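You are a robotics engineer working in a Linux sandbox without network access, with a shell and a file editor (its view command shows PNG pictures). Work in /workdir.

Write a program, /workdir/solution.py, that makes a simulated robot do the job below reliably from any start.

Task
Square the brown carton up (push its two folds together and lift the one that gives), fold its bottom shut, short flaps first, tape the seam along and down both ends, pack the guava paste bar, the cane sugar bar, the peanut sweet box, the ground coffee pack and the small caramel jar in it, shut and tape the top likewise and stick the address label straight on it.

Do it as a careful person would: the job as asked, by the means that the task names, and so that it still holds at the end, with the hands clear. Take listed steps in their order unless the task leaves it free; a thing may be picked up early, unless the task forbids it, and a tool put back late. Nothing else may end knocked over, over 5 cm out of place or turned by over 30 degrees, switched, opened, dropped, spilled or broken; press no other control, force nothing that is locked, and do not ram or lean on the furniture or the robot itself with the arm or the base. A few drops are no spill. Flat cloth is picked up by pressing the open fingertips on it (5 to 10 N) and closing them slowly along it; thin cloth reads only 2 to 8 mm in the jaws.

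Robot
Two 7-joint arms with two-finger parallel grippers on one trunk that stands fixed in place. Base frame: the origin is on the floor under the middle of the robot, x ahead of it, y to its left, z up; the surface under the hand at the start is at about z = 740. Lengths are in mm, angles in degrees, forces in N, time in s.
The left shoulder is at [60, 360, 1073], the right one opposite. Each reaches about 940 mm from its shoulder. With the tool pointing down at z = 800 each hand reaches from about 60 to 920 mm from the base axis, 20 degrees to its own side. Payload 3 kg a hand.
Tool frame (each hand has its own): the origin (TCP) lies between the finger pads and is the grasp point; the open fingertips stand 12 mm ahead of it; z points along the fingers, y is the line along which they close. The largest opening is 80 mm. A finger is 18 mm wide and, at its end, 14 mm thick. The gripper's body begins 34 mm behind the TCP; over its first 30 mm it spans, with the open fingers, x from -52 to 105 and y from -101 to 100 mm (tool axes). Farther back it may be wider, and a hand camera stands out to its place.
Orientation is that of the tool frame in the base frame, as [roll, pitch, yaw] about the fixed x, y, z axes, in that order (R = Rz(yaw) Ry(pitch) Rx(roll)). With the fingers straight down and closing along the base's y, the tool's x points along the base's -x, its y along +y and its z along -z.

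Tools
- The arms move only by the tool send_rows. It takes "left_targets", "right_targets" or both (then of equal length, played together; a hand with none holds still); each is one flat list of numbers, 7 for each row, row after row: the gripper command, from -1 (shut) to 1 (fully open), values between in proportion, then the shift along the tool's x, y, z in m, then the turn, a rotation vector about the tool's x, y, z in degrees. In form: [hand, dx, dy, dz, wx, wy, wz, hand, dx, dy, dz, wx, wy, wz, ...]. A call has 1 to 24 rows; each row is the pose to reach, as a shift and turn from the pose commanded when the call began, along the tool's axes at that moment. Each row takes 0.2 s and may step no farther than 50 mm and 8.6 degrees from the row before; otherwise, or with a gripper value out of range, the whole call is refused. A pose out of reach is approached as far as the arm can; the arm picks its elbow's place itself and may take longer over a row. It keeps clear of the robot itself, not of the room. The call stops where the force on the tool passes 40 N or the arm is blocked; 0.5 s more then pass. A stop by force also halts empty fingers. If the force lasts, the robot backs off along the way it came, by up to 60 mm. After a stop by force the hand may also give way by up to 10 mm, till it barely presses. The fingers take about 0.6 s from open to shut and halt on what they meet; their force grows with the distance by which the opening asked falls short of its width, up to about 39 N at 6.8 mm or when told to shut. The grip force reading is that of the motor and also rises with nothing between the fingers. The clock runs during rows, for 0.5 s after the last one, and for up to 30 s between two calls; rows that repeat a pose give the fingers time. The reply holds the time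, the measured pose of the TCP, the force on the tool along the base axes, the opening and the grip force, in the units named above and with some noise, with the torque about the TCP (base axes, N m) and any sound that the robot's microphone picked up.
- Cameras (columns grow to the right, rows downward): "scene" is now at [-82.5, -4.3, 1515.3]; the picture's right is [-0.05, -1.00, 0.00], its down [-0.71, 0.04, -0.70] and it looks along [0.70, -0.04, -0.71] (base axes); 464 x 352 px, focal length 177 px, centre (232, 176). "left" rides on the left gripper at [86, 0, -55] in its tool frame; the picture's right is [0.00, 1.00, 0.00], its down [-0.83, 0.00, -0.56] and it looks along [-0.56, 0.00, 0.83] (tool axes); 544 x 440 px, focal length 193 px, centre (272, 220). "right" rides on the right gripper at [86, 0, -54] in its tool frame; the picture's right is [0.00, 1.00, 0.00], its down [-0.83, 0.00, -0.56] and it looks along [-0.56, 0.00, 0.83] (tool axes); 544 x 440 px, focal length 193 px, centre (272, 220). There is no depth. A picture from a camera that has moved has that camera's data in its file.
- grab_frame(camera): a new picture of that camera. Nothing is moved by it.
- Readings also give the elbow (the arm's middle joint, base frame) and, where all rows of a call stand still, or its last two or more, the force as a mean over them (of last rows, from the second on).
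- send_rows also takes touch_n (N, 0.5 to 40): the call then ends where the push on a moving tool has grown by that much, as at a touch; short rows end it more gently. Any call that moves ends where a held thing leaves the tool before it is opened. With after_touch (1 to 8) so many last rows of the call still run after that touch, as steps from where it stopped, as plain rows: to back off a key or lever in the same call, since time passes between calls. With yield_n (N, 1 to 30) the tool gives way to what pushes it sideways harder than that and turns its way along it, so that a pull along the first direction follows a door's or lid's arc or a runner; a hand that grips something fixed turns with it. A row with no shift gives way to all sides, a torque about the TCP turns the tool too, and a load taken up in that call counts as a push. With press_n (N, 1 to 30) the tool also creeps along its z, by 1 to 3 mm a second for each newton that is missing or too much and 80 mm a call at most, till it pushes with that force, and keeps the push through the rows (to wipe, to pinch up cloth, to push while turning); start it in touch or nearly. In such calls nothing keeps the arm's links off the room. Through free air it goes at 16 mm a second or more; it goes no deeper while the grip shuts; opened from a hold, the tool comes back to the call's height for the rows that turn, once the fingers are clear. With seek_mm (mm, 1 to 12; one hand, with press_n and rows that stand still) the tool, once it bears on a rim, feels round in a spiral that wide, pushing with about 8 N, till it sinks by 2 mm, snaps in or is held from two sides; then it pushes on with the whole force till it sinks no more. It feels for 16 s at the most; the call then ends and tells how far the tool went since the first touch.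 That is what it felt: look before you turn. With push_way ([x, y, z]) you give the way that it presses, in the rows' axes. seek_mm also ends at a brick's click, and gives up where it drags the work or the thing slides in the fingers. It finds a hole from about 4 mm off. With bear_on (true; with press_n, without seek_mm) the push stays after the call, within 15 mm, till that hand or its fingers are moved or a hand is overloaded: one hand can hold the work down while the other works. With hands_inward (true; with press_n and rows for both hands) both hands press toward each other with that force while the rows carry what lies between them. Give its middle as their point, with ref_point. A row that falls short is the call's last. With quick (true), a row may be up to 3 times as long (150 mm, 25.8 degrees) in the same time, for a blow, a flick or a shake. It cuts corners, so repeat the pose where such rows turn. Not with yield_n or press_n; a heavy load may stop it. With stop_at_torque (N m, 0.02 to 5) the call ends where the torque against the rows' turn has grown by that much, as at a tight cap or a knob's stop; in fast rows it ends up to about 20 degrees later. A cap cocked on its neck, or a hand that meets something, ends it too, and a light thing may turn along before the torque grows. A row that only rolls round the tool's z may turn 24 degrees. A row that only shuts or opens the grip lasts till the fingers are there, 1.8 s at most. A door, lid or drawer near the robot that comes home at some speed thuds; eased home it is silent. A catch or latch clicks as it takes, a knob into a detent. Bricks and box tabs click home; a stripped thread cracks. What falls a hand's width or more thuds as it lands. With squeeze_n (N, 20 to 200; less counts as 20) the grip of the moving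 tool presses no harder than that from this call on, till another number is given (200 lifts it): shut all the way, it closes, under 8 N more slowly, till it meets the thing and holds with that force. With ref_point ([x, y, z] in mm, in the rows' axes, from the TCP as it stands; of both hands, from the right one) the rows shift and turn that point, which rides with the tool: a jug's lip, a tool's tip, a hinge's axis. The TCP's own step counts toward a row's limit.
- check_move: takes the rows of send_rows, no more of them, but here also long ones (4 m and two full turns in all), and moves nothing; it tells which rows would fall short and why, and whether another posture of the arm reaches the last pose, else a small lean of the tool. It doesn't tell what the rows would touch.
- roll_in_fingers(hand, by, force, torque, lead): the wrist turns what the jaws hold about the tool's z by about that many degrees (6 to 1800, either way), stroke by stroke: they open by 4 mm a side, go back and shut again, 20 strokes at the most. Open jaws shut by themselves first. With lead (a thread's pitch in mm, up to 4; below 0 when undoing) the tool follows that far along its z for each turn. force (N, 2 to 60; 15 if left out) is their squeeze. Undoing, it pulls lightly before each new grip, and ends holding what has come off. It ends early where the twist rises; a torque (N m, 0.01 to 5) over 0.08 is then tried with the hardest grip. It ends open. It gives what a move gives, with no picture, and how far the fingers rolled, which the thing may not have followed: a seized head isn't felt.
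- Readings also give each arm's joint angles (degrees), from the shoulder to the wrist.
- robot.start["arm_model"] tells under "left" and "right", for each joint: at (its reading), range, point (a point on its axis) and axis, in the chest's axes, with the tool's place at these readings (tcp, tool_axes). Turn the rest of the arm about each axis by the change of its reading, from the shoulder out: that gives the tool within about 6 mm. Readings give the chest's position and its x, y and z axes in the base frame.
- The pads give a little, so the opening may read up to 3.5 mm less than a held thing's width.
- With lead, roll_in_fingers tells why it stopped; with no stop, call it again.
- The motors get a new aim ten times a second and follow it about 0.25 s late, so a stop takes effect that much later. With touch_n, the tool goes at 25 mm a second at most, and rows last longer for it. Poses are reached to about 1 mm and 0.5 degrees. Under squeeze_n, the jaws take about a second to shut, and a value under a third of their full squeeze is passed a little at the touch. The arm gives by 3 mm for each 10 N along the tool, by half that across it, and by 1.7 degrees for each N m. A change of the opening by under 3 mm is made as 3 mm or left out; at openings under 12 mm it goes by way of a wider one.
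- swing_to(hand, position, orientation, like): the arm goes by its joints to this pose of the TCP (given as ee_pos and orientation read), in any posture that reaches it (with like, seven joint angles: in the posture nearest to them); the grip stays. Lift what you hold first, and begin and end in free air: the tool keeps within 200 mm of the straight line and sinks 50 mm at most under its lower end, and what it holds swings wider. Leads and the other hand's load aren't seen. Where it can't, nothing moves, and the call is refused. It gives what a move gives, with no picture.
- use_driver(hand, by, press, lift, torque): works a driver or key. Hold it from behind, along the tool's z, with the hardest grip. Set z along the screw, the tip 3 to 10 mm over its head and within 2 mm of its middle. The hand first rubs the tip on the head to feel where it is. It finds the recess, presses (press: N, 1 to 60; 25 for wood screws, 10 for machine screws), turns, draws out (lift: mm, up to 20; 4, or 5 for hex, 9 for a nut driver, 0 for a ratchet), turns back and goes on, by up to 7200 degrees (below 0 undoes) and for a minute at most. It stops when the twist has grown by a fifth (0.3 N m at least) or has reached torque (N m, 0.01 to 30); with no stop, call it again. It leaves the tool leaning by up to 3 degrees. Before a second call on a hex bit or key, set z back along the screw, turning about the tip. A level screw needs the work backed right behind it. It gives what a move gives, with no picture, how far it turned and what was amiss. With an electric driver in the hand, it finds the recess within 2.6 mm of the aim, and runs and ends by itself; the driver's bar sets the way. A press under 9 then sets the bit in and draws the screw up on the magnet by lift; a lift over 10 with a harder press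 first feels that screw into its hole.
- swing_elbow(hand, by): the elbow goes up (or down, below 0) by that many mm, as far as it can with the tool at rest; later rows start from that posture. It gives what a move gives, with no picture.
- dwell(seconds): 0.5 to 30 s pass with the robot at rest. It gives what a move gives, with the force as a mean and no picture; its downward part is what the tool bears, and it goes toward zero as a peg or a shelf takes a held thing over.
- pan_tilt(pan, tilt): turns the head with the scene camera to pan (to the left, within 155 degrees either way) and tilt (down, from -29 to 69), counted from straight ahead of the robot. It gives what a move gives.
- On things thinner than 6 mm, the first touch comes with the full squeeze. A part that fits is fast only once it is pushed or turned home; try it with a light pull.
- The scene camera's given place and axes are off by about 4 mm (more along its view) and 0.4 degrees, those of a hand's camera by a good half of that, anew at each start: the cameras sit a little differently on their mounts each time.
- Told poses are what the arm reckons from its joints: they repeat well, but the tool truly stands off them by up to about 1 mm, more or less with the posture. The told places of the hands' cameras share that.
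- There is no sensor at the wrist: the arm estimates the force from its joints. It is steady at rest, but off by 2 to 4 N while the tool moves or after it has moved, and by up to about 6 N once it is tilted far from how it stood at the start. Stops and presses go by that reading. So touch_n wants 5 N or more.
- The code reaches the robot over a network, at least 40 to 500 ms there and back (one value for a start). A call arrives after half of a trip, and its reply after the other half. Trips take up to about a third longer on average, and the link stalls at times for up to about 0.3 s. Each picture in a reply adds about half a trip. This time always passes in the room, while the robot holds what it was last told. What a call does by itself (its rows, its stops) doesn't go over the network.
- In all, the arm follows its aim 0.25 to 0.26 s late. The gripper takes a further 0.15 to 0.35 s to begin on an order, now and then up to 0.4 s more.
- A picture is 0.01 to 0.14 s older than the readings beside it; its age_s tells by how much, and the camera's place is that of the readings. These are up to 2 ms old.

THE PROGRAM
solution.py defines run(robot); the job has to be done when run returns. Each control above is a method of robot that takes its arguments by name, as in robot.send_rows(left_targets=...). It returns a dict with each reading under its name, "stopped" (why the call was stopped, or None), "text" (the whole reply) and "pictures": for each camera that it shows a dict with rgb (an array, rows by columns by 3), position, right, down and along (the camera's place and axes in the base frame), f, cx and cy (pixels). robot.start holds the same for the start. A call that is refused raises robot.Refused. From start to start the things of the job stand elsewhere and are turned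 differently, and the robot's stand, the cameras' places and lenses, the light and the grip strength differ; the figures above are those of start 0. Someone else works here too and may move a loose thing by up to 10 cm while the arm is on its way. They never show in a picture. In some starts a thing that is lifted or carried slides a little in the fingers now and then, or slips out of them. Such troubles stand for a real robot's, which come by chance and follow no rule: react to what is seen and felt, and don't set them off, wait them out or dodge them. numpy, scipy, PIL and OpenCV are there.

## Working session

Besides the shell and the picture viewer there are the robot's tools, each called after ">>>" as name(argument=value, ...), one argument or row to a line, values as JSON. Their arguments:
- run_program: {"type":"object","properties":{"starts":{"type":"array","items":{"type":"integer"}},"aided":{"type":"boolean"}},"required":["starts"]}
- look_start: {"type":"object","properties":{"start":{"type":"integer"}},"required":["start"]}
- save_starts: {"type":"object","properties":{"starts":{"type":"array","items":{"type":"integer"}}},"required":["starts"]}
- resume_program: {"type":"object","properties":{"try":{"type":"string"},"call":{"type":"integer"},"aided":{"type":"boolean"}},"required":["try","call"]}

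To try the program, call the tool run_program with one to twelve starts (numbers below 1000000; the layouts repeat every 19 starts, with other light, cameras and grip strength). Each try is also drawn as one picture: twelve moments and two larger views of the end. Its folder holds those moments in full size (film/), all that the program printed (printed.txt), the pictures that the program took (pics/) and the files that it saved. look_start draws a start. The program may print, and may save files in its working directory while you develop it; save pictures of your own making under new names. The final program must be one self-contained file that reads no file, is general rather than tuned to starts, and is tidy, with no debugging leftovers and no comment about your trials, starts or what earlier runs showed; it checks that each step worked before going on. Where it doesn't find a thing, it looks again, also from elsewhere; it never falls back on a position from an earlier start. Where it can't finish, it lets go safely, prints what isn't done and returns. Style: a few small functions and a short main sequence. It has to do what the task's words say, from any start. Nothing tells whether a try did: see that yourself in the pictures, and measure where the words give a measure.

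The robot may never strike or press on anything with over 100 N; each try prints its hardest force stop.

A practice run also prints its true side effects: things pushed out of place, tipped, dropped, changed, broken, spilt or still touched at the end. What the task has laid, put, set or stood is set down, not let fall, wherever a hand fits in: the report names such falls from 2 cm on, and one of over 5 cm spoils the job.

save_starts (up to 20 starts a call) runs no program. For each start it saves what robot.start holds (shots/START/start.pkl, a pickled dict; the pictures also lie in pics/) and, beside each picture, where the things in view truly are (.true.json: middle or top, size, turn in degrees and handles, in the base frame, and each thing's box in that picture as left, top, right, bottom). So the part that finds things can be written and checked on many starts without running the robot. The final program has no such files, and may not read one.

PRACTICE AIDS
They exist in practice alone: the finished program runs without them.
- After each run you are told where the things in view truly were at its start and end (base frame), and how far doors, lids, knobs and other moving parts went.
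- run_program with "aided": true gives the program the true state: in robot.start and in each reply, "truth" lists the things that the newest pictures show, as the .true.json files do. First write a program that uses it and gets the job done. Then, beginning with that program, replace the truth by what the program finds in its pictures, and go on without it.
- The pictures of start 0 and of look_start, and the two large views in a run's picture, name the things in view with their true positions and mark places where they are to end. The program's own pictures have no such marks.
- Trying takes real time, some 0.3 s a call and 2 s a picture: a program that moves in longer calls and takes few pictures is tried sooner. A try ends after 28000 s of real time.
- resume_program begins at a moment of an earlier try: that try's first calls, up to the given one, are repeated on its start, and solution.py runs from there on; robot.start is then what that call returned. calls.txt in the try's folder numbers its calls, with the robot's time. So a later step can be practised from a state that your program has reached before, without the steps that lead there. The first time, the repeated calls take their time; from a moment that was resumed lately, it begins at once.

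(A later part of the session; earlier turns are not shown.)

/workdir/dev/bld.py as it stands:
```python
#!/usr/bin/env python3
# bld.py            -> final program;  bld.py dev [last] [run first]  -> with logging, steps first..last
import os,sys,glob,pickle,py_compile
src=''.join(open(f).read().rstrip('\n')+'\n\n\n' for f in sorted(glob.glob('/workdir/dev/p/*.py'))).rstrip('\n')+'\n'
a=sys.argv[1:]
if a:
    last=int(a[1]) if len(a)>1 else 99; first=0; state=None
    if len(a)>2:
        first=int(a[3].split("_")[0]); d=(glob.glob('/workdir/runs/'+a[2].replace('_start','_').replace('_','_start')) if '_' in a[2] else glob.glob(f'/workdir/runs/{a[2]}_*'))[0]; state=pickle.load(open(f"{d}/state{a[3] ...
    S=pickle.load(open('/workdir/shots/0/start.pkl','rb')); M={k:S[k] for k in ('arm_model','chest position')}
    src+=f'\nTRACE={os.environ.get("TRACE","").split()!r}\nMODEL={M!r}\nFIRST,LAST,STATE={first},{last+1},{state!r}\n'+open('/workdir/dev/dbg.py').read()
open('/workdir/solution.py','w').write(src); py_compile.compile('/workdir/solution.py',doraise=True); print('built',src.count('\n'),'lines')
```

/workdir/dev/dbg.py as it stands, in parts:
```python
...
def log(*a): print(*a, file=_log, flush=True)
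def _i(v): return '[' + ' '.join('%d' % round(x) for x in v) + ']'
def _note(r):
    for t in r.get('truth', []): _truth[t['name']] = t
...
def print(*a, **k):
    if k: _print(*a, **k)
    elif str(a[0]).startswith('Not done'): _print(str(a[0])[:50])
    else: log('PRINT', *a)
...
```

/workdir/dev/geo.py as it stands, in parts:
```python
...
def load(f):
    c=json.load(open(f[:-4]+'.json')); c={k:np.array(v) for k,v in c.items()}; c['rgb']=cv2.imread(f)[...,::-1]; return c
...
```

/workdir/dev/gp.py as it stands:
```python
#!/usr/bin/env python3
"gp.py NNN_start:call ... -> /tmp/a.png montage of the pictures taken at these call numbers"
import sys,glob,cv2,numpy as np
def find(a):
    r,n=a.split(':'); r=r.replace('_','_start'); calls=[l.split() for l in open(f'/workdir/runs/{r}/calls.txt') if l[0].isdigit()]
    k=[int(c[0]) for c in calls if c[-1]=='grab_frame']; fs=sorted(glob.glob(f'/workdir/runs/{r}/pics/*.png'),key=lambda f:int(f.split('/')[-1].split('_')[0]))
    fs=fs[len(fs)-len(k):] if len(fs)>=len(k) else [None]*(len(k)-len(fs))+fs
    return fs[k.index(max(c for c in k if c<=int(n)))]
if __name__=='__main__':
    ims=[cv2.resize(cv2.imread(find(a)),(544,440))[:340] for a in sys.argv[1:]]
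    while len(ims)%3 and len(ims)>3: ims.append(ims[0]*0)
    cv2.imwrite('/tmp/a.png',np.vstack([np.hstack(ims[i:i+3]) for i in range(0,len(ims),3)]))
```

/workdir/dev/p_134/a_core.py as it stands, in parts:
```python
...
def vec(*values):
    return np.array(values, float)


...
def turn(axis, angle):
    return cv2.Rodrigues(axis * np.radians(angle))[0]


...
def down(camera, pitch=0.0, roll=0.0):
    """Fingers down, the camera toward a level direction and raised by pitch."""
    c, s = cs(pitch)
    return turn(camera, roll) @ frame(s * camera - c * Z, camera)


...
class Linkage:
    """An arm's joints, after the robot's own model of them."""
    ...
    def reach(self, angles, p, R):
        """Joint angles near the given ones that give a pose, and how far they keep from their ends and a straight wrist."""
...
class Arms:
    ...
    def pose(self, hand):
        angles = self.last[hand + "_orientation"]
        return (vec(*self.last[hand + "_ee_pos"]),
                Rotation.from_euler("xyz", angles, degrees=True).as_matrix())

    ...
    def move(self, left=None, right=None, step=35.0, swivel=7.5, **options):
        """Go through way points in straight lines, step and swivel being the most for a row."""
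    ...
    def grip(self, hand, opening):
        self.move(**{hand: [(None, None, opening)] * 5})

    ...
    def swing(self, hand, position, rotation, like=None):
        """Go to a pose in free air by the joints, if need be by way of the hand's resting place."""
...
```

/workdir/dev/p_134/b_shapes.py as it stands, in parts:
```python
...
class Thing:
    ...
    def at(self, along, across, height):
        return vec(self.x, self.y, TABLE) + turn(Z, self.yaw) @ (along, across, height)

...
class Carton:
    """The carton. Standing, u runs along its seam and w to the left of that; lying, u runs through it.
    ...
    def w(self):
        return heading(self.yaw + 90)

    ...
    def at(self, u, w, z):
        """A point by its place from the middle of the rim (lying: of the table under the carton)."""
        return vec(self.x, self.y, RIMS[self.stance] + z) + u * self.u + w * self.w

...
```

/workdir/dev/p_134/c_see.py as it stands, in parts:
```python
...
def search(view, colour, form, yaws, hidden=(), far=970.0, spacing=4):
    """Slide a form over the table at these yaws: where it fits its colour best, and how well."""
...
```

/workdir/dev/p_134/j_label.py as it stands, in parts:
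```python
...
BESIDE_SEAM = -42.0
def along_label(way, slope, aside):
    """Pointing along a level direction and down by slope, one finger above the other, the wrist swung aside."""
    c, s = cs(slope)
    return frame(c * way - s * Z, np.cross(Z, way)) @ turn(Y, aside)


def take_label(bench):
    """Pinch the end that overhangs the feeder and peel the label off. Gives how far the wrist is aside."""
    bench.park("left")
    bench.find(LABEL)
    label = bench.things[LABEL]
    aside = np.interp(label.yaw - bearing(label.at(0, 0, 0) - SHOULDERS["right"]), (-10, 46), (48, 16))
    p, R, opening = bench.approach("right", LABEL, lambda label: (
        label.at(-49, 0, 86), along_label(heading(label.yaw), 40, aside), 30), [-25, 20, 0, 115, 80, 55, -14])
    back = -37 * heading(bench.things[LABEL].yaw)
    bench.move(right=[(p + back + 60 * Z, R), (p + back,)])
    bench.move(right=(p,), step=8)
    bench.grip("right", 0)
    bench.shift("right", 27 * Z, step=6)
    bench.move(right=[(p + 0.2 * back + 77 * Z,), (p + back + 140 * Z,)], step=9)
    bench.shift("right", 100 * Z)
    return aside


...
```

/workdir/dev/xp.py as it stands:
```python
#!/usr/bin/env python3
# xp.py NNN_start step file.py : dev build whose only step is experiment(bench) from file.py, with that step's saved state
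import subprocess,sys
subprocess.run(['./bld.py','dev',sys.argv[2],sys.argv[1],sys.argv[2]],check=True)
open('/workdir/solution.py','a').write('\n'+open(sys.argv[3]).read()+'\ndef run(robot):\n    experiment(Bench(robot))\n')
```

```bash
cd /workdir/dev; cat > x_lab2.py <<'E'
shots = []
def snap(bench, tag):
    _truth.pop('address label', None); r = bench.robot.grab_frame(camera='right'); _note(r)
    im = np.ascontiguousarray(r['pictures']['right']['rgb'][..., ::-1][100:340, 130:420]); cv2.putText(im, tag, (5, 20), 0, .6, (0, 255, 0), 2); shots.append(im)
    t = _truth.get('address label'); c = bench.carton; loc = lambda p: _i(turn(Z, -c.yaw) @ (vec(*p) - c.at(0, 0, 0)))
    log('LAB', tag, 'tcp', loc(bench.pose('right')[0]), t and (loc(t['centre']), t['yaw'], t['tilt'], t['foot_top_z']), 'd %.0f' % np.linalg.norm(vec(*t['centre']) - bench.pose('right')[0]) if t else '')
    s = shots + [shots[0] * 0] * (-len(shots) % 5); cv2.imwrite('lab.png', np.vstack([np.hstack(s[i:i + 5]) for i in range(0, len(s), 5)]))
def experiment(bench):
    aside = take_label(bench)
    carton = bench.carton
    R = along_label(carton.u, 55, aside)
    def held(u, z):
        return carton.at(u, BESIDE_SEAM, z), R
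    bench.swing("right", vec(640, -300, 1080), down(-Y))
    bench.swing("right", *held(4, 200), [-5, 17, 38, 120, -100, 22, -120])
    bench.move(right=held(4, 109), step=10); snap(bench,'109')
    for p in ((7,99),(-21,79),(-36,55),(-41,40)):
        bench.move(right=held(*p), step=5); snap(bench,str(p))
    bench.move(right=held(-41, 26), step=2, touch_n=6); snap(bench,'low')
    bench.grip("right", 16); snap(bench,'open')
    for p in ((-52,27),(-63,28),(-73,32),(-83,36),(-93,40)):
        bench.move(right=held(*p), step=3); snap(bench,str(p))
    bench.move(right=held(-123, 148), step=10); snap(bench,'end')
E
./xp.py 134_138 20 x_lab2.py
```

```text
resume 134_start138 call 543
built 1674 lines
```

>>> resume_program(
  try="134_start138",
  call=543,
  aided=true,
)

```text
start 138: the program ran to its end; ended at 1139 s after 40 calls; force stops 0; side effects: none; picture: runs/135_start138/film.png
truly, at the start (base frame, mm): brown carton middle [708.0, 8.0, 742.0], turned -80.0 degrees; guava paste bar middle [644.0, 219.0, 756.0], turned -94.0 degrees; brown carton inside top [664.0, 0.0, 828.0], turned -80.0 degrees; cane sugar bar middle [749.0, 217.0, 754.0], turned 169.0 degrees; peanut sweet box middle [934.0, 243.0, 757.0], turned -67.0 degrees; ground coffee pack middle [765.0, 371.0, 759.0], turned -84.0 degrees; small caramel jar middle [865.0, 455.0, 770.0], turned -39.0 degrees; address label middle [665.0, -553.0, 815.0], turned -117.0 degrees; brown carton back bottom flap middle [645.0, -176.0, 752.0], turned to 0.0 degrees (shut 90.0, open 0.0); brown carton back wall middle [737.0, -159.0, 752.0], turned to 178.0 degrees (shut 90.0, open 0.0); brown carton front bottom flap middle [615.0, -8.0, 742.0], turned to 0.0 degrees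 (shut 90.0, open 0.0); red tape gun middle [766.0, -328.0, 769.0], turned -9.0 degrees; brown carton left bottom flap middle [613.0, 27.0, 749.0], turned to 0.0 degrees (shut 90.0, open 0.0); brown carton back top flap middle [830.0, -143.0, 752.0], turned to 0.0 degrees (shut 90.0, open 0.0); brown carton left wall middle [701.0, 43.0, 749.0], turned to 2.0 degrees (shut 90.0, open 0.0); brown carton front top flap middle [800.0, 25.0, 742.0], turned to 0.0 degrees (shut 90.0, open 0.0)
truly, at the end (base frame, mm): brown carton middle [567.0, -96.0, 792.0], turned 137.0 degrees; guava paste bar middle [671.0, -100.0, 763.0], turned -137.0 degrees; brown carton inside top [626.0, -33.0, 748.0], turned 137.0 degrees; cane sugar bar middle [558.0, 15.0, 761.0], turned -133.0 degrees; peanut sweet box middle [645.0, -4.0, 760.0], turned -133.0 degrees; ground coffee pack middle [647.0, -8.0, 796.0], turned -133.0 degrees; small caramel jar middle [592.0, -67.0, 773.0], turned -176.0 degrees; address label middle [601.0, -58.0, 845.0], turned -134.0 degrees; brown carton right top flap middle [568.0, 25.0, 839.0], turned to 89.9 degrees (shut 90.0, open 0.0); brown carton front top flap middle [596.0, -64.0, 843.0], turned to 90.2 degrees (shut 90.0, open 0.0); brown carton right wall middle [535.0, 53.0, 792.0], turned to 87.8 degrees (shut 90.0, open 0.0); brown carton back top flap middle [652.0, 4.0, 843.0], turned to 90.2 degrees (shut 90.0, open 0.0); brown carton left top flap middle [680.0, -85.0, 839.0], turned to 89.9 degrees (shut 90.0, open 0.0); brown carton back wall middle [681.0, 35.0, 792.0], turned to 92.2 degrees (shut 90.0, open 0.0); brown carton front bottom flap middle [596.0, -64.0, 742.0], turned to 90.0 degrees (shut 90.0, open 0.0); brown carton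 back bottom flap middle [652.0, 4.0, 742.0], turned to 90.0 degrees (shut 90.0, open 0.0)
truly, parts that move: brown carton back bottom flap turns from 90 (shut) to 0 (open) degrees: 0 at the start, -89.9 to 90.3 on the way, 90 at the end; brown carton back wall turns from 90 (shut) to 0 (open) degrees: 178 at the start, 45 to 178 on the way, 92.2 at the end; brown carton front bottom flap turns from 90 (shut) to 0 (open) degrees: 0 at the start, -109.2 to 90.3 on the way, 90 at the end; brown carton left bottom flap turns from 90 (shut) to 0 (open) degrees: 0 at the start, 0 to 123 on the way, 89.8 at the end; brown carton back top flap turns from 90 (shut) to 0 (open) degrees: 0 at the start, -108.3 to 90.3 on the way, 90.2 at the end; brown carton left wall turns from 90 (shut) to 0 (open) degrees: 2 at the start, 2 to 135 on the way, 87.8 at the end; brown carton front top flap turns from 90 (shut) to 0 (open) degrees: 0 at the start, -89.4 to 90.3 on the way, 90.2 at the end; brown carton left top flap turns from 90 (shut) to 0 (open) degrees: 0 at the start, -100.1 to 125.8 on the way, 89.9 at the end
```

```bash
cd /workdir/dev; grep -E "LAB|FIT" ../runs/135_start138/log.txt
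```

```text
FIT 546 address  0.99 668 -553 -27 | err 3.0 0.0 -0.4 tilt 0
FIT 549 address  1.00 664 -554 -27 | err -1.0 -0.5 0.0 tilt 0
LAB 109 tcp [3 -42 109] ('[32 -40 57]', -133.0, 63, [850.0, 950.0]) d 60
LAB (7, 99) tcp [7 -42 99] ('[40 -40 50]', -134.0, 58, [845.0, 940.0]) d 59
LAB (-21, 79) tcp [-21 -42 79] ('[22 -40 40]', -134.0, 42, [845.0, 921.0]) d 58
LAB (-36, 55) tcp [-36 -42 55] ('[13 -40 27]', -134.0, 25, [844.0, 896.0]) d 56
LAB (-41, 40) tcp [-41 -41 40] ('[9 -40 20]', -134.0, 7, [844.0, 881.0]) d 54
LAB low tcp [-41 -41 38] ('[9 -40 19]', -134.0, 4, [845.0, 879.0]) d 53
LAB open tcp [-41 -41 38] ('[5 -40 18]', -134.0, 17, [845.0, 877.0]) d 49
LAB (-52, 27) tcp [-53 -42 28] ('[1 -40 10]', -134.0, 6, [845.0, 861.0]) d 57
LAB (-63, 28) tcp [-64 -42 28] ('[2 -39 2]', -134.0, 0, [845.0, 846.0]) d 71
LAB (-73, 32) tcp [-74 -42 31] ('[2 -39 2]', -134.0, 0, [845.0, 846.0]) d 81
LAB (-83, 36) tcp [-83 -42 36] ('[2 -39 2]', -134.0, 0, [845.0, 846.0]) d 91
LAB (-93, 40) tcp [-93 -42 40] ('[2 -39 2]', -134.0, 0, [845.0, 846.0]) d 103
LAB end tcp [-124 -42 147] ('[2 -39 2]', -134.0, 0, [845.0, 846.0]) d 192
```

View /workdir/runs/135_start138/lab.png

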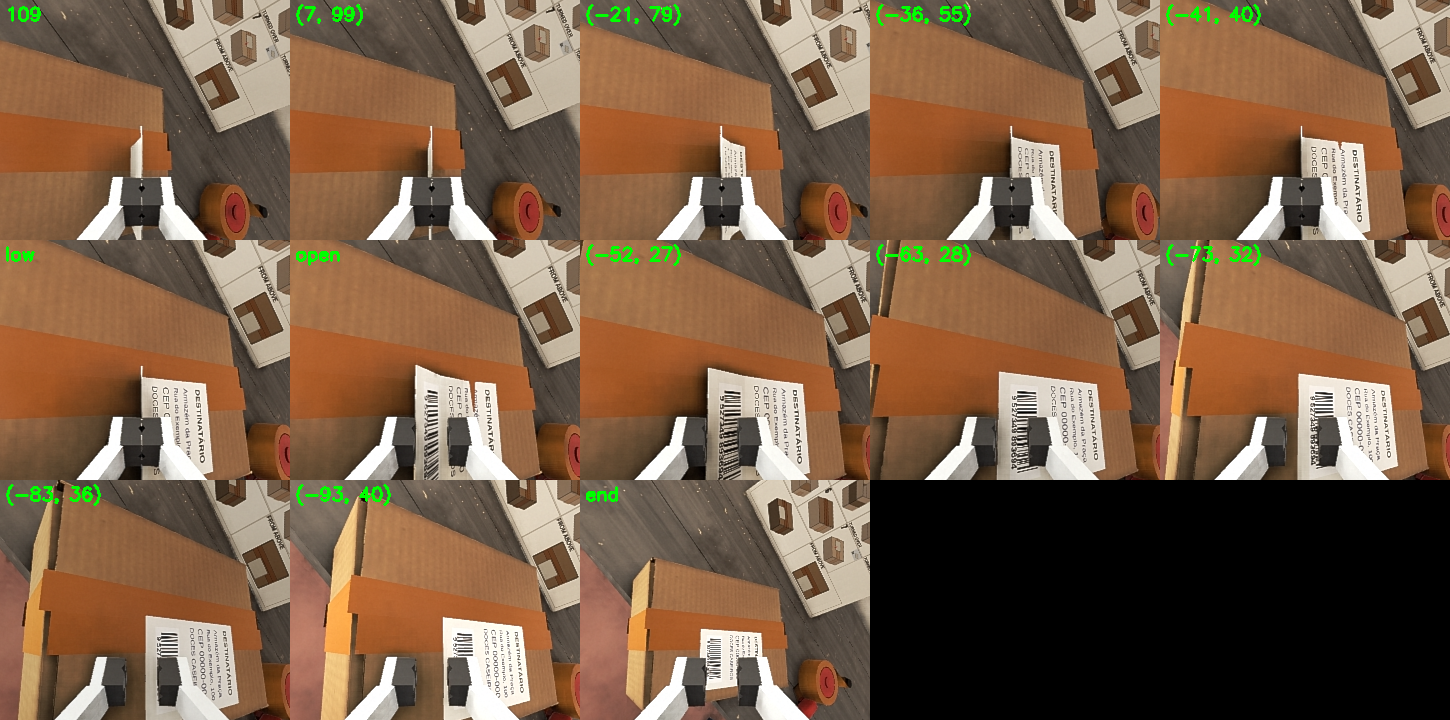

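```bash
cd /workdir/dev; python3 - <<'E'
s=open('x_lab2.py').read()
i=s.index('def experiment')
s=s[:i]+'''def experiment(bench):
    aside = take_label(bench)
    carton = bench.carton
    def held(u, z, slope=55):
        return carton.at(u, BESIDE_SEAM, z), along_label(carton.u, slope, aside)
    bench.swing("right", vec(640, -300, 1080), down(-Y))
    bench.swing("right", *held(4, 200), [-5, 17, 38, 120, -100, 22, -120])
    bench.move(right=held(4, 109), step=10); snap(bench,'109')
    bench.move(right=[held(7, 99), held(-21, 79), held(-36, 55)], step=5); snap(bench,'55')
    for p in ((-40,40,64),(-40,32,72)):
        bench.move(right=held(*p), step=5, swivel=3); snap(bench,str(p)); log(_i(bench.last['right_joint angles']))
    for z in (26,20,14):
        t=bench.move(right=held(-40, z,72), step=2, touch_n=6); snap(bench,'low%d'%z)
        if t: break
    z=bench.aim['right'][0][2]-carton.at(0,0,0)[2]
    bench.grip("right", 16); snap(bench,'open')
    for p in ((-46,z+4,72),(-52,z+5,72),(-58,z+6,72),(-64,z+7,72),(-73,32,70),(-93,40,65)):
        bench.move(right=held(*p), step=3); snap(bench,str(p))
    bench.move(right=held(-123, 148), step=10); snap(bench,'end')
'''
open('x_lab2.py','w').write(s)
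E
./xp.py 134_138 20 x_lab2.py
```

```text
resume 134_start138 call 543
built 1674 lines
```

>>> resume_program(
  try="134_start138",
  call=543,
  aided=true,
)

```text
start 138: the program ran to its end; ended at 1140 s after 40 calls; force stops 0; side effects: none; picture: runs/136_start138/film.png
truly, at the start (base frame, mm): brown carton middle [708.0, 8.0, 742.0], turned -80.0 degrees; guava paste bar middle [644.0, 219.0, 756.0], turned -94.0 degrees; brown carton inside top [664.0, 0.0, 828.0], turned -80.0 degrees; cane sugar bar middle [749.0, 217.0, 754.0], turned 169.0 degrees; peanut sweet box middle [934.0, 243.0, 757.0], turned -67.0 degrees; ground coffee pack middle [765.0, 371.0, 759.0], turned -84.0 degrees; small caramel jar middle [865.0, 455.0, 770.0], turned -39.0 degrees; address label middle [665.0, -553.0, 815.0], turned -117.0 degrees; brown carton back bottom flap middle [645.0, -176.0, 752.0], turned to 0.0 degrees (shut 90.0, open 0.0); brown carton back wall middle [737.0, -159.0, 752.0], turned to 178.0 degrees (shut 90.0, open 0.0); brown carton front bottom flap middle [615.0, -8.0, 742.0], turned to 0.0 degrees (shut 90.0, open 0.0); red tape gun middle [766.0, -328.0, 769.0], turned -9.0 degrees; brown carton left bottom flap middle [613.0, 27.0, 749.0], turned to 0.0 degrees (shut 90.0, open 0.0); brown carton back top flap middle [830.0, -143.0, 752.0], turned to 0.0 degrees (shut 90.0, open 0.0); brown carton left wall middle [701.0, 43.0, 749.0], turned to 2.0 degrees (shut 90.0, open 0.0); brown carton front top flap middle [800.0, 25.0, 742.0], turned to 0.0 degrees (shut 90.0, open 0.0)
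truly, at the end (base frame, mm): brown carton middle [564.0, -96.0, 792.0], turned 136.0 degrees; address label middle [597.0, -54.0, 845.0], turned -134.0 degrees; brown carton right top flap middle [567.0, 25.0, 839.0], turned to 89.9 degrees (shut 90.0, open 0.0); brown carton front top flap middle [594.0, -65.0, 843.0], turned to 90.2 degrees (shut 90.0, open 0.0); brown carton right wall middle [535.0, 54.0, 792.0], turned to 87.8 degrees (shut 90.0, open 0.0); brown carton back top flap middle [650.0, 2.0, 843.0], turned to 90.2 degrees (shut 90.0, open 0.0); brown carton back wall middle [681.0, 33.0, 792.0], turned to 92.2 degrees (shut 90.0, open 0.0); brown carton back bottom flap middle [650.0, 2.0, 742.0], turned to 90.0 degrees (shut 90.0, open 0.0)
truly, parts that move: brown carton back bottom flap turns from 90 (shut) to 0 (open) degrees: 0 at the start, 0 to 90 on the way, 90 at the end; brown carton back wall turns from 90 (shut) to 0 (open) degrees: 178 at the start, 92.2 to 178 on the way, 92.2 at the end; brown carton front bottom flap turns from 90 (shut) to 0 (open) degrees: 0 at the start, 0 to 0 on the way, 0 at the end; brown carton left bottom flap turns from 90 (shut) to 0 (open) degrees: 0 at the start, 0 to 0 on the way, 0 at the end; brown carton back top flap turns from 90 (shut) to 0 (open) degrees: 0 at the start, 0 to 90.3 on the way, 90.2 at the end; brown carton left wall turns from 90 (shut) to 0 (open) degrees: 2 at the start, 2 to 87.8 on the way, 87.8 at the end; brown carton front top flap turns from 90 (shut) to 0 (open) degrees: 0 at the start, 0 to 90.2 on the way, 90.2 at the end; brown carton right top flap turns from 90 (shut) to 0 (open) degrees: 90 at the start, 89.9 to 90 on the way, 89.9 at the end
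```

```bash
cd /workdir/dev; grep -E "LAB|FIT|^\[|stopped" ../runs/136_start138/log.txt | cut -c1-150
```

```text
FIT 546 address  1.00 668 -553 -27 | err 3.5 0.0 -0.4 tilt 0
FIT 549 address  1.00 664 -554 -27 | err -1.0 -0.8 -0.4 tilt 0
LAB 109 tcp [3 -42 110] ('[33 -37 59]', -132.0, 63, [850.0, 953.0]) d 59
LAB 55 tcp [-36 -43 54] ('[12 -38 28]', -132.0, 25, [845.0, 898.0]) d 54
LAB (-40, 40, 64) tcp [-40 -41 41] ('[8 -38 22]', -133.0, 5, [845.0, 884.0]) d 51
[-23 35 54 126 -144 30 -88]
LAB (-40, 32, 72) tcp [-36 -41 37] ('[9 -40 20]', -133.0, 0, [845.0, 882.0]) d 49
[-26 38 55 124 -146 24 -85]
  566 t1125 experiment r[572 -34 879] F[0 -1 -1] w0.3 stopped in row 3 (right hand): the force on the tool changed by as much as was asked; the comman
LAB low26 tcp [-36 -42 36] ('[8 -39 20]', -134.0, 0, [844.0, 881.0]) d 47
LAB open tcp [-36 -40 36] ('[3 -39 23]', -134.0, 24, [845.0, 887.0]) d 41
LAB (-46, np.float64(39.700000000000045), 72) tcp [-46 -41 40] ('[0 -39 18]', -134.0, 18, [845.0, 878.0]) d 51
LAB (-52, np.float64(40.700000000000045), 72) tcp [-53 -41 40] ('[-4 -39 2]', -134.0, 0, [845.0, 845.0]) d 62
LAB (-58, np.float64(41.700000000000045), 72) tcp [-58 -41 42] ('[-4 -39 2]', -134.0, 0, [845.0, 845.0]) d 68
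LAB (-64, np.float64(42.700000000000045), 72) tcp [-64 -41 43] ('[-4 -39 2]', -134.0, 0, [845.0, 845.0]) d 73
LAB (-73, 32, 70) tcp [-73 -42 32] ('[-4 -39 2]', -134.0, 0, [845.0, 845.0]) d 76
LAB (-93, 40, 65) tcp [-93 -41 40] ('[-4 -39 2]', -134.0, 0, [845.0, 845.0]) d 97
LAB end tcp [-123 -41 148] ('[-4 -39 2]', -134.0, 0, [845.0, 845.0]) d 188
```

```bash
cd /workdir/dev; python3 - <<'E'
import json,glob
n={}
for f in glob.glob('/workdir/shots/*/pics/*.true.json'):
    d=json.load(open(f))
    for t in d if isinstance(d,list) else d.get('things',[]): n.setdefault(t['name'],t)
for k,t in n.items():
    if 'carton' not in k or 'goal' in k: print(k, {a:b for a,b in t.items() if a not in('name','box')})
E
python3 - <<'E'
import cv2,numpy as np,sys
sys.path.insert(0,'/workdir/dev')
from gp import find
im=cv2.imread(find('134_133:440'))
c=im[0:200,280:500]
cv2.imwrite('/tmp/a.png',cv2.resize(c,None,fx=4,fy=4,interpolation=cv2.INTER_CUBIC))
E
```

```text
guava paste bar {'centre': [640.0, 247.0, 756.0], 'size': [95.0, 48.0, 32.0], 'yaw': 70.0, 'tilt': 0, 'foot_top_z': [740.0, 772.0]}
cane sugar bar {'centre': [889.0, 184.0, 754.0], 'size': [85.0, 50.0, 28.0], 'yaw': 103.0, 'tilt': 0, 'foot_top_z': [740.0, 768.0]}
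peanut sweet box {'centre': [727.0, 263.0, 757.0], 'size': [90.0, 45.0, 34.0], 'yaw': 109.0, 'tilt': 0, 'foot_top_z': [740.0, 774.0]}
ground coffee pack {'centre': [784.0, 404.0, 759.0], 'size': [95.0, 52.0, 38.0], 'yaw': -85.0, 'tilt': 0, 'foot_top_z': [740.0, 778.0]}
small caramel jar {'centre': [615.0, 386.0, 770.0], 'size': [52.0, 52.0, 60.0], 'yaw': -27.0, 'tilt': 0, 'foot_top_z': [740.0, 800.0]}
address label {'centre': [695.0, -535.0, 815.0], 'size': [76.0, 114.0, 0.0], 'yaw': -90.0, 'tilt': 0, 'foot_top_z': [814.0, 816.0]}
red tape gun {'centre': [724.0, -366.0, 769.0], 'size': [307.0, 125.0, 58.0], 'yaw': 2.0, 'tilt': 0, 'foot_top_z': [740.0, 798.0], 'handles': [[631.0, -387.0, 769.0]]}
label feeder {'centre': [721.0, -535.0, 777.0], 'size': [120.0, 118.0, 75.0], 'yaw': -90.0, 'tilt': 0, 'foot_top_z': [740.0, 815.0]}
```

View /tmp/a.png

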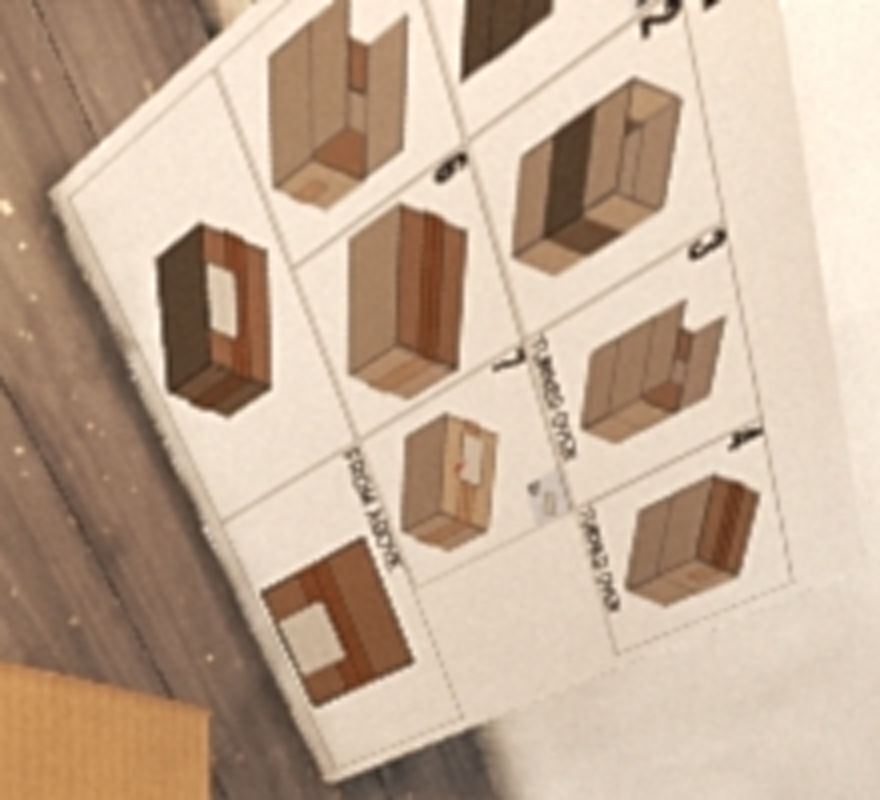

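```bash
cd /workdir/dev; cat > t50.py <<'E'
import glob,re,numpy as np
for f in sorted(glob.glob('/workdir/runs/1[1-3][0-9]_start*/log.txt')):
    L=open(f).read().split('\n')
    ix=[i for i,l in enumerate(L) if 'take_label>grip' in l and 'stopped' not in l]
    if not ix: continue
    i=ix[-1]
    fit=[l for l in L[:i] if l.startswith('FIT') and 'address' in l][-1].split()
    x,y,yaw=map(float,fit[4:7]); ex,ey=float(fit[9]),float(fit[10])
    P=lambda l: np.array(list(map(float,re.search(r'r\[([^\]]*)\]',l).group(1).split())))
    h=np.array([np.cos(np.radians(yaw)),np.sin(np.radians(yaw))]); c=np.array([x-ex,y-ey])
    p0=P(L[i-1]); p1=P(L[i]); 
    after=[l for l in L[i:] if l.startswith('FIT') and 'address' in l]
    g=[l for l in L[i:] if 'lay_label>grip' in l or 'place_label>grip' in l]
    if not after or not g: continue
    az=np.degrees(np.arctan2(y+360,x-60)); aside=np.interp(yaw-az,(-10,46),(48,16))
    print(f.split('/')[-2], 'depth %.1f side %.1f z %d>%d aside %.0f'%((p0[:2]-c)@h+57, np.cross(h,p0[:2]-c), p0[2],p1[2],aside), re.search(r'F\[[^\]]*\] w[\d.]+',L[i]).group(0), 'layz',P(g[0])[2]-844, 'STAYED' if int(after[0].split()[-1])>20 else '')
E
python3 t50.py 2>/dev/null
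```

```text
114_start105 depth 11.0 side 3.0 z 825>837 aside 34 F[-10 2 25] w0.8 layz 35.0 
118_start108 depth 11.2 side 3.2 z 825>835 aside 39 F[-2 0 20] w1.1 layz 34.0 
118_start111 depth 9.0 side -0.5 z 826>838 aside 39 F[-8 0 24] w0.8 layz 34.0 
118_start112 depth 7.2 side 0.2 z 826>835 aside 36 F[-9 3 19] w2.1 layz 35.0 
121_start116 depth 12.0 side -0.2 z 825>835 aside 31 F[-1 1 16] w0.9 layz 34.0 STAYED
121_start117 depth 5.5 side 1.1 z 826>830 aside 34 F[-7 5 7] w5.1 layz 34.0 STAYED
121_start118 depth 6.5 side -1.8 z 826>832 aside 41 F[-9 -1 16] w4.1 layz 35.0 
131_start120 depth 5.1 side 2.1 z 826>837 aside 20 F[-11 3 21] w1.7 layz 35.0 
131_start121 depth 11.4 side 0.8 z 826>835 aside 48 F[-11 -2 25] w1.5 layz 37.0 
131_start122 depth 10.0 side -0.0 z 826>837 aside 16 F[-9 0 18] w0.4 layz 31.0 STAYED
131_start123 depth 6.0 side 0.8 z 826>836 aside 38 F[-12 2 25] w2.0 layz 35.0 
131_start124 depth 8.0 side -0.5 z 825>833 aside 33 F[-10 5 18] w3.6 layz 33.0 
131_start125 depth 8.5 side -3.6 z 826>836 aside 47 F[-6 1 19] w1.7 layz 38.0 
131_start126 depth 1.4 side 0.8 z 826>832 aside 18 F[-10 0 10] w2.6 layz 36.0 
131_start128 depth 4.3 side 1.3 z 826>833 aside 25 F[-10 5 16] w2.9 layz 35.0 
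131_start129 depth 6.2 side 1.2 z 826>834 aside 16 F[-8 -1 16] w2.1 layz 35.0 
131_start130 depth 6.2 side -0.0 z 824>837 aside 40 F[-6 5 26] w1.1 layz 35.0 
131_start131 depth 8.5 side -1.8 z 826>835 aside 36 F[-8 -2 20] w1.6 layz 32.0 
134_start132 depth 11.0 side 2.8 z 825>832 aside 36 F[-6 -7 16] w4.2 layz 32.0 STAYED
134_start133 depth 7.0 side -1.2 z 827>831 aside 36 F[-10 -3 10] w4.8 layz 35.0 
134_start134 depth 3.9 side 1.4 z 826>833 aside 43 F[-13 2 18] w2.9 layz 37.0 
134_start135 depth 6.8 side 1.5 z 826>834 aside 31 F[-10 4 19] w2.9 layz 33.0 
134_start136 depth 10.0 side 1.2 z 826>834 aside 34 F[-1 4 15] w0.4 layz 27.0 
134_start138 depth 6.5 side -0.5 z 825>834 aside 48 F[-11 8 20] w2.7 layz 38.0 STAYED
134_start139 depth 10.1 side -3.1 z 825>836 aside 20 F[-4 2 21] w0.3 layz 28.0 
134_start140 depth 8.9 side -4.0 z 825>832 aside 48 F[-7 0 14] w3.8 layz 37.0 
134_start141 depth 8.7 side 1.5 z 826>838 aside 16 F[-7 1 21] w0.4 layz 32.0 
134_start142 depth 6.0 side -1.8 z 826>836 aside 38 F[-13 1 21] w1.9 layz 34.0 
```

```bash
cd /workdir/dev; cat ld.py; cat > t51.py <<'E'
from ld import *
import pickle
S=pickle.load(open('/workdir/shots/0/start.pkl','rb'))
L=Linkage(S,'right'); L.low,L.high=np.transpose(S['arm_model']['right']['range']); print(L.low,L.high)
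np.set_printoptions(precision=0,suppress=True)
for c in (Carton(626,-25,-45,'upright'),Carton(626,70,-39,'upright')):
  for aside in (16,32,48):
    q=vec(-29,10,55,124,-126,12,-100) if aside>40 else vec(-5,17,38,120,-100,22,-120)
    for u,z,s in ((4,200,55),(4,109,55),(-36,55,55),(-40,40,64),(-38,30,76),(-36,24,82),(-35,16,88),(-70,30,88),(-90,60,80),(-123,148,55)):
        q,m=L.reach(q,c.at(u,-42,z),along_label(c.u,s,aside))
        if z in (200,55,16,148): print(c.y,aside,z,s,q,round(m))
E
python3 t51.py
```

```text
import sys,json,glob,time
for f in sorted(glob.glob('/workdir/dev/p/*.py')): exec(open(f).read())
np.set_printoptions(precision=2,suppress=True,linewidth=200)
def pic(f):
    c=json.load(open(f[:-4]+'.json')); c={k:np.array(v) for k,v in c.items()}; c['rgb']=cv2.imread(f)[...,::-1]; return c
def V(run,n): return View(pic(glob.glob(f'/workdir/runs/{run}_*/pics/{n:03d}_*.png')[0]))
def g(a,lo,hi): return cv2.cvtColor(np.uint8(np.clip((a-lo)/(hi-lo),0,1)*255),cv2.COLOR_GRAY2BGR)
[-164.  -99. -164.    6. -164.  -33. -209.] [164.  99. 164. 174. 164. 179. 119.]
-25 16 200 55 [  -4.    8.   39.  121.  -57.   42. -156.] 50
-25 16 55 55 [   4.   25.   35.  122.  -80.   43. -131.] 51
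-25 16 16 88 [ -14.   35.   44.  122.  -53.   24. -156.] 32
-25 16 148 55 [   5.   14.   45.  122.  -63.   51. -139.] 52
-25 32 200 55 [  -9.    5.   38.  127.  -77.   21. -140.] 29
-25 32 55 55 [  -2.   24.   36.  125. -108.   33. -110.] 41
-25 32 16 88 [ -12.   36.   36.  121.  -93.    5. -121.] 13
-25 32 148 55 [  -0.   10.   45.  129.  -85.   34. -123.] 42
-25 48 200 55 [ -28.   10.   55.  124. -123.   13. -101.] 21
-25 48 55 55 [ -20.   31.   53.  129. -141.   37.  -91.] 23
-25 48 16 88 [ -29.   49.   56.  119. -148.   15.  -79.] 16
-25 48 148 55 [ -17.   12.   59.  131. -119.   30.  -96.] 38
70 16 200 55 [  10.   17.   34.  110.  -59.   47. -156.] 53
70 16 55 55 [  17.   31.   29.  111.  -77.   45. -136.] 53
70 16 16 88 [  -2.   41.   41.  111.  -50.   28. -160.] 36
70 16 148 55 [  20.   22.   36.  111.  -64.   54. -141.] 62
70 32 200 55 [  -2.   16.   40.  117.  -79.   28. -142.] 36
70 32 55 55 [   8.   31.   34.  115. -104.   35. -117.] 43
70 32 16 88 [  -5.   43.   39.  113.  -82.   11. -134.] 19
70 32 148 55 [  10.   19.   42.  119.  -85.   39. -126.] 47
70 48 200 55 [ -18.   21.   54.  116. -116.   20. -115.] 28
70 48 55 55 [  -9.   39.   51.  119. -138.   37.  -99.] 26
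70 48 16 88 [ -18.   54.   53.  109. -138.   14.  -92.] 22
70 48 148 55 [  -6.   24.   57.  122. -117.   35. -105.] 43
```

```bash
cd /workdir/dev; grep -E "experiment" ../runs/135_start138/log.txt | cut -c1-90; echo; grep -E "experiment" ../runs/136_start138/log.txt | cut -c1-90
```

```text
  550 t1098 experiment>take_label r[588 -514 826] F[0 4 0] w29.9
  551 t1099 experiment>take_label r[620 -531 826] F[0 3 -1] w29.9
  553 t1103 experiment>take_label r[621 -531 853] F[0 4 -1] w0.3
  554 t1106 experiment>take_label r[588 -514 966] F[1 3 0] w0.3
  555 t1107 experiment>take_label r[588 -514 1066] F[1 3 0] w0.3
  556 t1111 experiment>swing r[640 -300 1080] F[0 2 0] w0.3 q[-12 6 18 110 -2 64 -83]
  557 t1115 experiment>swing r[600 -62 1043] F[2 2 0] w0.3 q[-26 9 52 124 -126 11 -99]
  558 t1118 experiment r[601 -60 952] F[0 4 0] w0.3
  560 t1119 experiment r[603 -63 942] F[0 3 0] w0.3
  562 t1121 experiment r[583 -44 922] F[2 4 0] w0.3
  564 t1123 experiment r[572 -33 898] F[0 3 -1] w0.3
  566 t1124 experiment r[569 -30 883] F[-1 1 -1] w0.3
  568 t1126 experiment r[569 -30 880] F[0 1 2] w0.3 stopped in row 4 (right hand): the for
  570 t1128 experiment>grip r[569 -30 881] F[0 1 0] w16.3
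  572 t1130 experiment r[559 -22 871] F[-1 3 6] w16.3
  574 t1131 experiment r[552 -14 871] F[0 2 0] w16.3
  576 t1133 experiment r[544 -8 874] F[0 2 0] w16.3
  578 t1134 experiment r[538 -1 879] F[0 2 1] w16.3
  580 t1136 experiment r[530 6 883] F[0 3 0] w16.3
  582 t1139 experiment r[507 27 990] F[0 3 -1] w16.3

  550 t1097 experiment>take_label r[587 -514 826] F[0 2 1] w29.9
  551 t1099 experiment>take_label r[620 -532 826] F[0 2 -2] w29.9
  553 t1102 experiment>take_label r[620 -532 852] F[0 4 -1] w0.3
  554 t1106 experiment>take_label r[588 -515 965] F[1 3 0] w0.3
  555 t1107 experiment>take_label r[587 -515 1066] F[0 3 -1] w0.3
  556 t1111 experiment>swing r[641 -300 1080] F[1 2 0] w0.3 q[-13 6 19 110 -2 64 -82]
  557 t1115 experiment>swing r[601 -62 1043] F[2 2 0] w0.3 q[-28 10 54 124 -125 12 -101]
  558 t1118 experiment r[600 -60 953] F[0 4 1] w0.3
  560 t1121 experiment r[572 -34 897] F[1 4 0] w0.3
  562 t1123 experiment r[569 -30 884] F[0 3 0] w0.3
  564 t1124 experiment r[572 -33 880] F[4 -1 12] w0.5
  566 t1125 experiment r[572 -34 879] F[0 -1 -1] w0.3 stopped in row 3 (right hand): the f
  568 t1128 experiment>grip r[573 -32 879] F[-1 1 -2] w16.3
  570 t1129 experiment r[565 -26 883] F[0 2 0] w16.3
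  572 t1130 experiment r[560 -21 884] F[0 2 1] w16.3
  574 t1132 experiment r[556 -18 885] F[0 1 1] w16.3
  576 t1133 experiment r[552 -14 886] F[0 2 1] w16.3
  578 t1135 experiment r[545 -8 876] F[-1 3 1] w16.3
  580 t1137 experiment r[531 7 883] F[0 3 0] w16.3
  582 t1140 experiment r[510 27 991] F[0 2 -1] w16.3
```

```bash
cd /workdir/dev; python3 - <<'E'
s=open('x_lab2.py').read()
i=s.index('def experiment')
s=s[:i]+'''def experiment(bench):
    aside = take_label(bench)
    carton = bench.carton
    def held(u, z, o=0):
        return carton.at(u, BESIDE_SEAM, z), along_label(carton.u, 55, aside), o
    bench.swing("right", vec(640, -300, 1080), down(-Y))
    bench.swing("right", *held(4, 200)[:2], [-5, 17, 38, 120, -100, 22, -120])
    bench.move(right=held(4, 109), step=10); snap(bench,'109')
    bench.move(right=[held(7, 99), held(-21, 79), held(-36, 55), held(-38, 45)], step=5); snap(bench,'45')
    for os in ((14,18,22,26),(30,34,38,42),(46,50,54,58),(62,66,70),(74,78)):
        bench.move(right=[held(-38+.37*o,45,o) for o in os]); snap(bench,str(os[-1]))
    for p in ((-15,45),(-22,45),(-29,45),(-36,45),(-50,48),(-70,55)):
        bench.move(right=held(*p,78), step=3); snap(bench,str(p))
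    bench.move(right=held(-123, 148,78), step=10); snap(bench,'end')
'''
open('x_lab2.py','w').write(s)
E
./xp.py 134_138 20 x_lab2.py
```

```text
resume 134_start138 call 543
built 1674 lines
```

>>> resume_program(
  try="134_start138",
  call=543,
  aided=true,
)

```text
start 138: the program ran to its end; ended at 1141 s after 42 calls; force stops 0; side effects: none; picture: runs/137_start138/film.png
truly, at the start (base frame, mm): brown carton middle [708.0, 8.0, 742.0], turned -80.0 degrees; guava paste bar middle [644.0, 219.0, 756.0], turned -94.0 degrees; brown carton inside top [664.0, 0.0, 828.0], turned -80.0 degrees; cane sugar bar middle [749.0, 217.0, 754.0], turned 169.0 degrees; peanut sweet box middle [934.0, 243.0, 757.0], turned -67.0 degrees; ground coffee pack middle [765.0, 371.0, 759.0], turned -84.0 degrees; small caramel jar middle [865.0, 455.0, 770.0], turned -39.0 degrees; address label middle [665.0, -553.0, 815.0], turned -117.0 degrees; brown carton back bottom flap middle [645.0, -176.0, 752.0], turned to 0.0 degrees (shut 90.0, open 0.0); brown carton back wall middle [737.0, -159.0, 752.0], turned to 178.0 degrees (shut 90.0, open 0.0); brown carton front bottom flap middle [615.0, -8.0, 742.0], turned to 0.0 degrees (shut 90.0, open 0.0); red tape gun middle [766.0, -328.0, 769.0], turned -9.0 degrees; brown carton left bottom flap middle [613.0, 27.0, 749.0], turned to 0.0 degrees (shut 90.0, open 0.0); brown carton back top flap middle [830.0, -143.0, 752.0], turned to 0.0 degrees (shut 90.0, open 0.0); brown carton left wall middle [701.0, 43.0, 749.0], turned to 2.0 degrees (shut 90.0, open 0.0); brown carton front top flap middle [800.0, 25.0, 742.0], turned to 0.0 degrees (shut 90.0, open 0.0)
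truly, at the end (base frame, mm): brown carton middle [566.0, -96.0, 792.0], turned 137.0 degrees; address label middle [600.0, -58.0, 846.0], turned -132.0 degrees; brown carton right top flap middle [568.0, 25.0, 839.0], turned to 89.9 degrees (shut 90.0, open 0.0); brown carton front top flap middle [596.0, -64.0, 843.0], turned to 90.2 degrees (shut 90.0, open 0.0); brown carton right wall middle [535.0, 53.0, 792.0], turned to 87.8 degrees (shut 90.0, open 0.0); brown carton back top flap middle [651.0, 4.0, 843.0], turned to 90.1 degrees (shut 90.0, open 0.0); brown carton back wall middle [681.0, 35.0, 792.0], turned to 92.2 degrees (shut 90.0, open 0.0); brown carton back bottom flap middle [651.0, 4.0, 742.0], turned to 90.0 degrees (shut 90.0, open 0.0)
truly, parts that move: brown carton back bottom flap turns from 90 (shut) to 0 (open) degrees: 0 at the start, 0 to 90 on the way, 90 at the end; brown carton back wall turns from 90 (shut) to 0 (open) degrees: 178 at the start, 92.2 to 178 on the way, 92.2 at the end; brown carton front bottom flap turns from 90 (shut) to 0 (open) degrees: 0 at the start, 0 to 0 on the way, 0 at the end; brown carton left bottom flap turns from 90 (shut) to 0 (open) degrees: 0 at the start, 0 to 0 on the way, 0 at the end; brown carton back top flap turns from 90 (shut) to 0 (open) degrees: 0 at the start, 0 to 90.3 on the way, 90.1 at the end; brown carton left wall turns from 90 (shut) to 0 (open) degrees: 2 at the start, 2 to 87.8 on the way, 87.8 at the end; brown carton front top flap turns from 90 (shut) to 0 (open) degrees: 0 at the start, 0 to 90.2 on the way, 90.2 at the end; brown carton right top flap turns from 90 (shut) to 0 (open) degrees: 90 at the start, 89.9 to 90 on the way, 89.9 at the end
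```

```bash
cd /workdir/dev; grep -E "LAB|FIT|^\[|experiment r" ../runs/137_start138/log.txt | cut -c1-120
```

```text
FIT 546 address  1.00 668 -553 -27 | err 3.5 -0.2 -0.4 tilt 0
FIT 549 address  0.99 664 -554 -27 | err -1.5 -0.5 -0.2 tilt 0
  558 t1117 experiment r[601 -61 951] F[0 4 1] w0.3
LAB 109 tcp [4 -42 108] ('[32 -40 57]', -132.0, 63, [849.0, 951.0]) d 59
  560 t1121 experiment r[570 -33 888] F[2 3 0] w0.3
LAB 45 tcp [-38 -43 45] ('[12 -41 24]', -132.0, 16, [845.0, 889.0]) d 54
  562 t1123 experiment r[578 -39 888] F[0 4 0] w26.2
LAB 26 tcp [-28 -42 45] ('[11 -40 20]', -132.0, 4, [845.0, 881.0]) d 47
  564 t1124 experiment r[582 -43 888] F[0 2 -1] w42.2
LAB 42 tcp [-22 -42 45] ('[10 -40 19]', -132.0, 4, [845.0, 879.0]) d 41
  566 t1126 experiment r[587 -48 888] F[0 2 -1] w57.8
LAB 58 tcp [-15 -42 45] ('[8 -40 18]', -132.0, 4, [845.0, 877.0]) d 36
  568 t1127 experiment r[589 -50 888] F[0 2 0] w69.9
LAB 70 tcp [-12 -42 45] ('[7 -40 17]', -132.0, 4, [845.0, 875.0]) d 34
  570 t1129 experiment r[592 -53 888] F[0 3 0] w77.9
LAB 78 tcp [-9 -42 45] ('[7 -40 16]', -132.0, 4, [845.0, 874.0]) d 33
  572 t1130 experiment r[587 -48 888] F[1 2 -1] w77.9
LAB (-15, 45) tcp [-15 -42 45] ('[6 -40 14]', -132.0, 4, [845.0, 870.0]) d 37
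  574 t1131 experiment r[582 -43 888] F[0 2 -2] w77.9
LAB (-22, 45) tcp [-22 -42 45] ('[3 -41 12]', -132.0, 4, [845.0, 865.0]) d 41
  576 t1132 experiment r[578 -39 888] F[0 3 -1] w77.9
LAB (-29, 45) tcp [-28 -42 45] ('[3 -40 9]', -132.0, 4, [845.0, 858.0]) d 48
  578 t1134 experiment r[571 -34 888] F[0 3 -1] w77.9
LAB (-36, 45) tcp [-36 -42 45] ('[1 -40 3]', -132.0, 4, [845.0, 848.0]) d 56
  580 t1135 experiment r[562 -24 892] F[0 4 -1] w77.9
LAB (-50, 48) tcp [-50 -42 48] ('[1 -40 3]', -132.0, 4, [845.0, 848.0]) d 69
  582 t1138 experiment r[547 -10 898] F[0 4 0] w77.9
LAB (-70, 55) tcp [-70 -42 56] ('[1 -40 3]', -132.0, 4, [845.0, 848.0]) d 88
  584 t1140 experiment r[509 26 991] F[0 3 0] w77.9
LAB end tcp [-123 -42 148] ('[1 -40 3]', -132.0, 4, [845.0, 848.0]) d 191
```

```bash
cd /workdir/dev; sed -i 's/label.at(-49, 0, 86)/label.at(-53, 0, 85)/' p/j_label.py; python3 - <<'E'
s=open('x_lab2.py').read()
i=s.index('def experiment')
s=s[:i]+'''def experiment(bench):
    aside = take_label(bench)
    carton = bench.carton
    def held(u, z, o=0):
        return carton.at(u-20, BESIDE_SEAM, z), along_label(carton.u, 55, aside), o
    bench.swing("right", vec(640, -300, 1080), down(-Y))
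    bench.swing("right", *held(4, 200)[:2], [-5, 17, 38, 120, -100, 22, -120])
    bench.move(right=held(2, 113), step=10); snap(bench,'113')
    bench.move(right=[held(5, 103), held(-23, 82), held(-39, 58)], step=5); snap(bench,'58')
    for p in ((-46,42),(-48,33)):
        bench.move(right=held(*p), step=5); snap(bench,str(p))
    for z in (27,22,17):
        t=bench.move(right=held(-48, z), step=2, touch_n=8); snap(bench,'low%d'%z)
        if t: break
    z=bench.aim['right'][0][2]-carton.at(0,0,0)[2]
    bench.move(right=[held(-44,z+5,16)]*5); snap(bench,'open')
    for p in ((-51,z+5),(-58,z+5),(-65,z+5),(-72,z+6),(-93,40)):
        bench.move(right=held(*p,16), step=3); snap(bench,str(p))
    bench.move(right=held(-103, 148,16), step=10); snap(bench,'end')
'''
open('x_lab2.py','w').write(s)
E
./xp.py 134_138 20 x_lab2.py
```

```text
resume 134_start138 call 543
built 1674 lines
```

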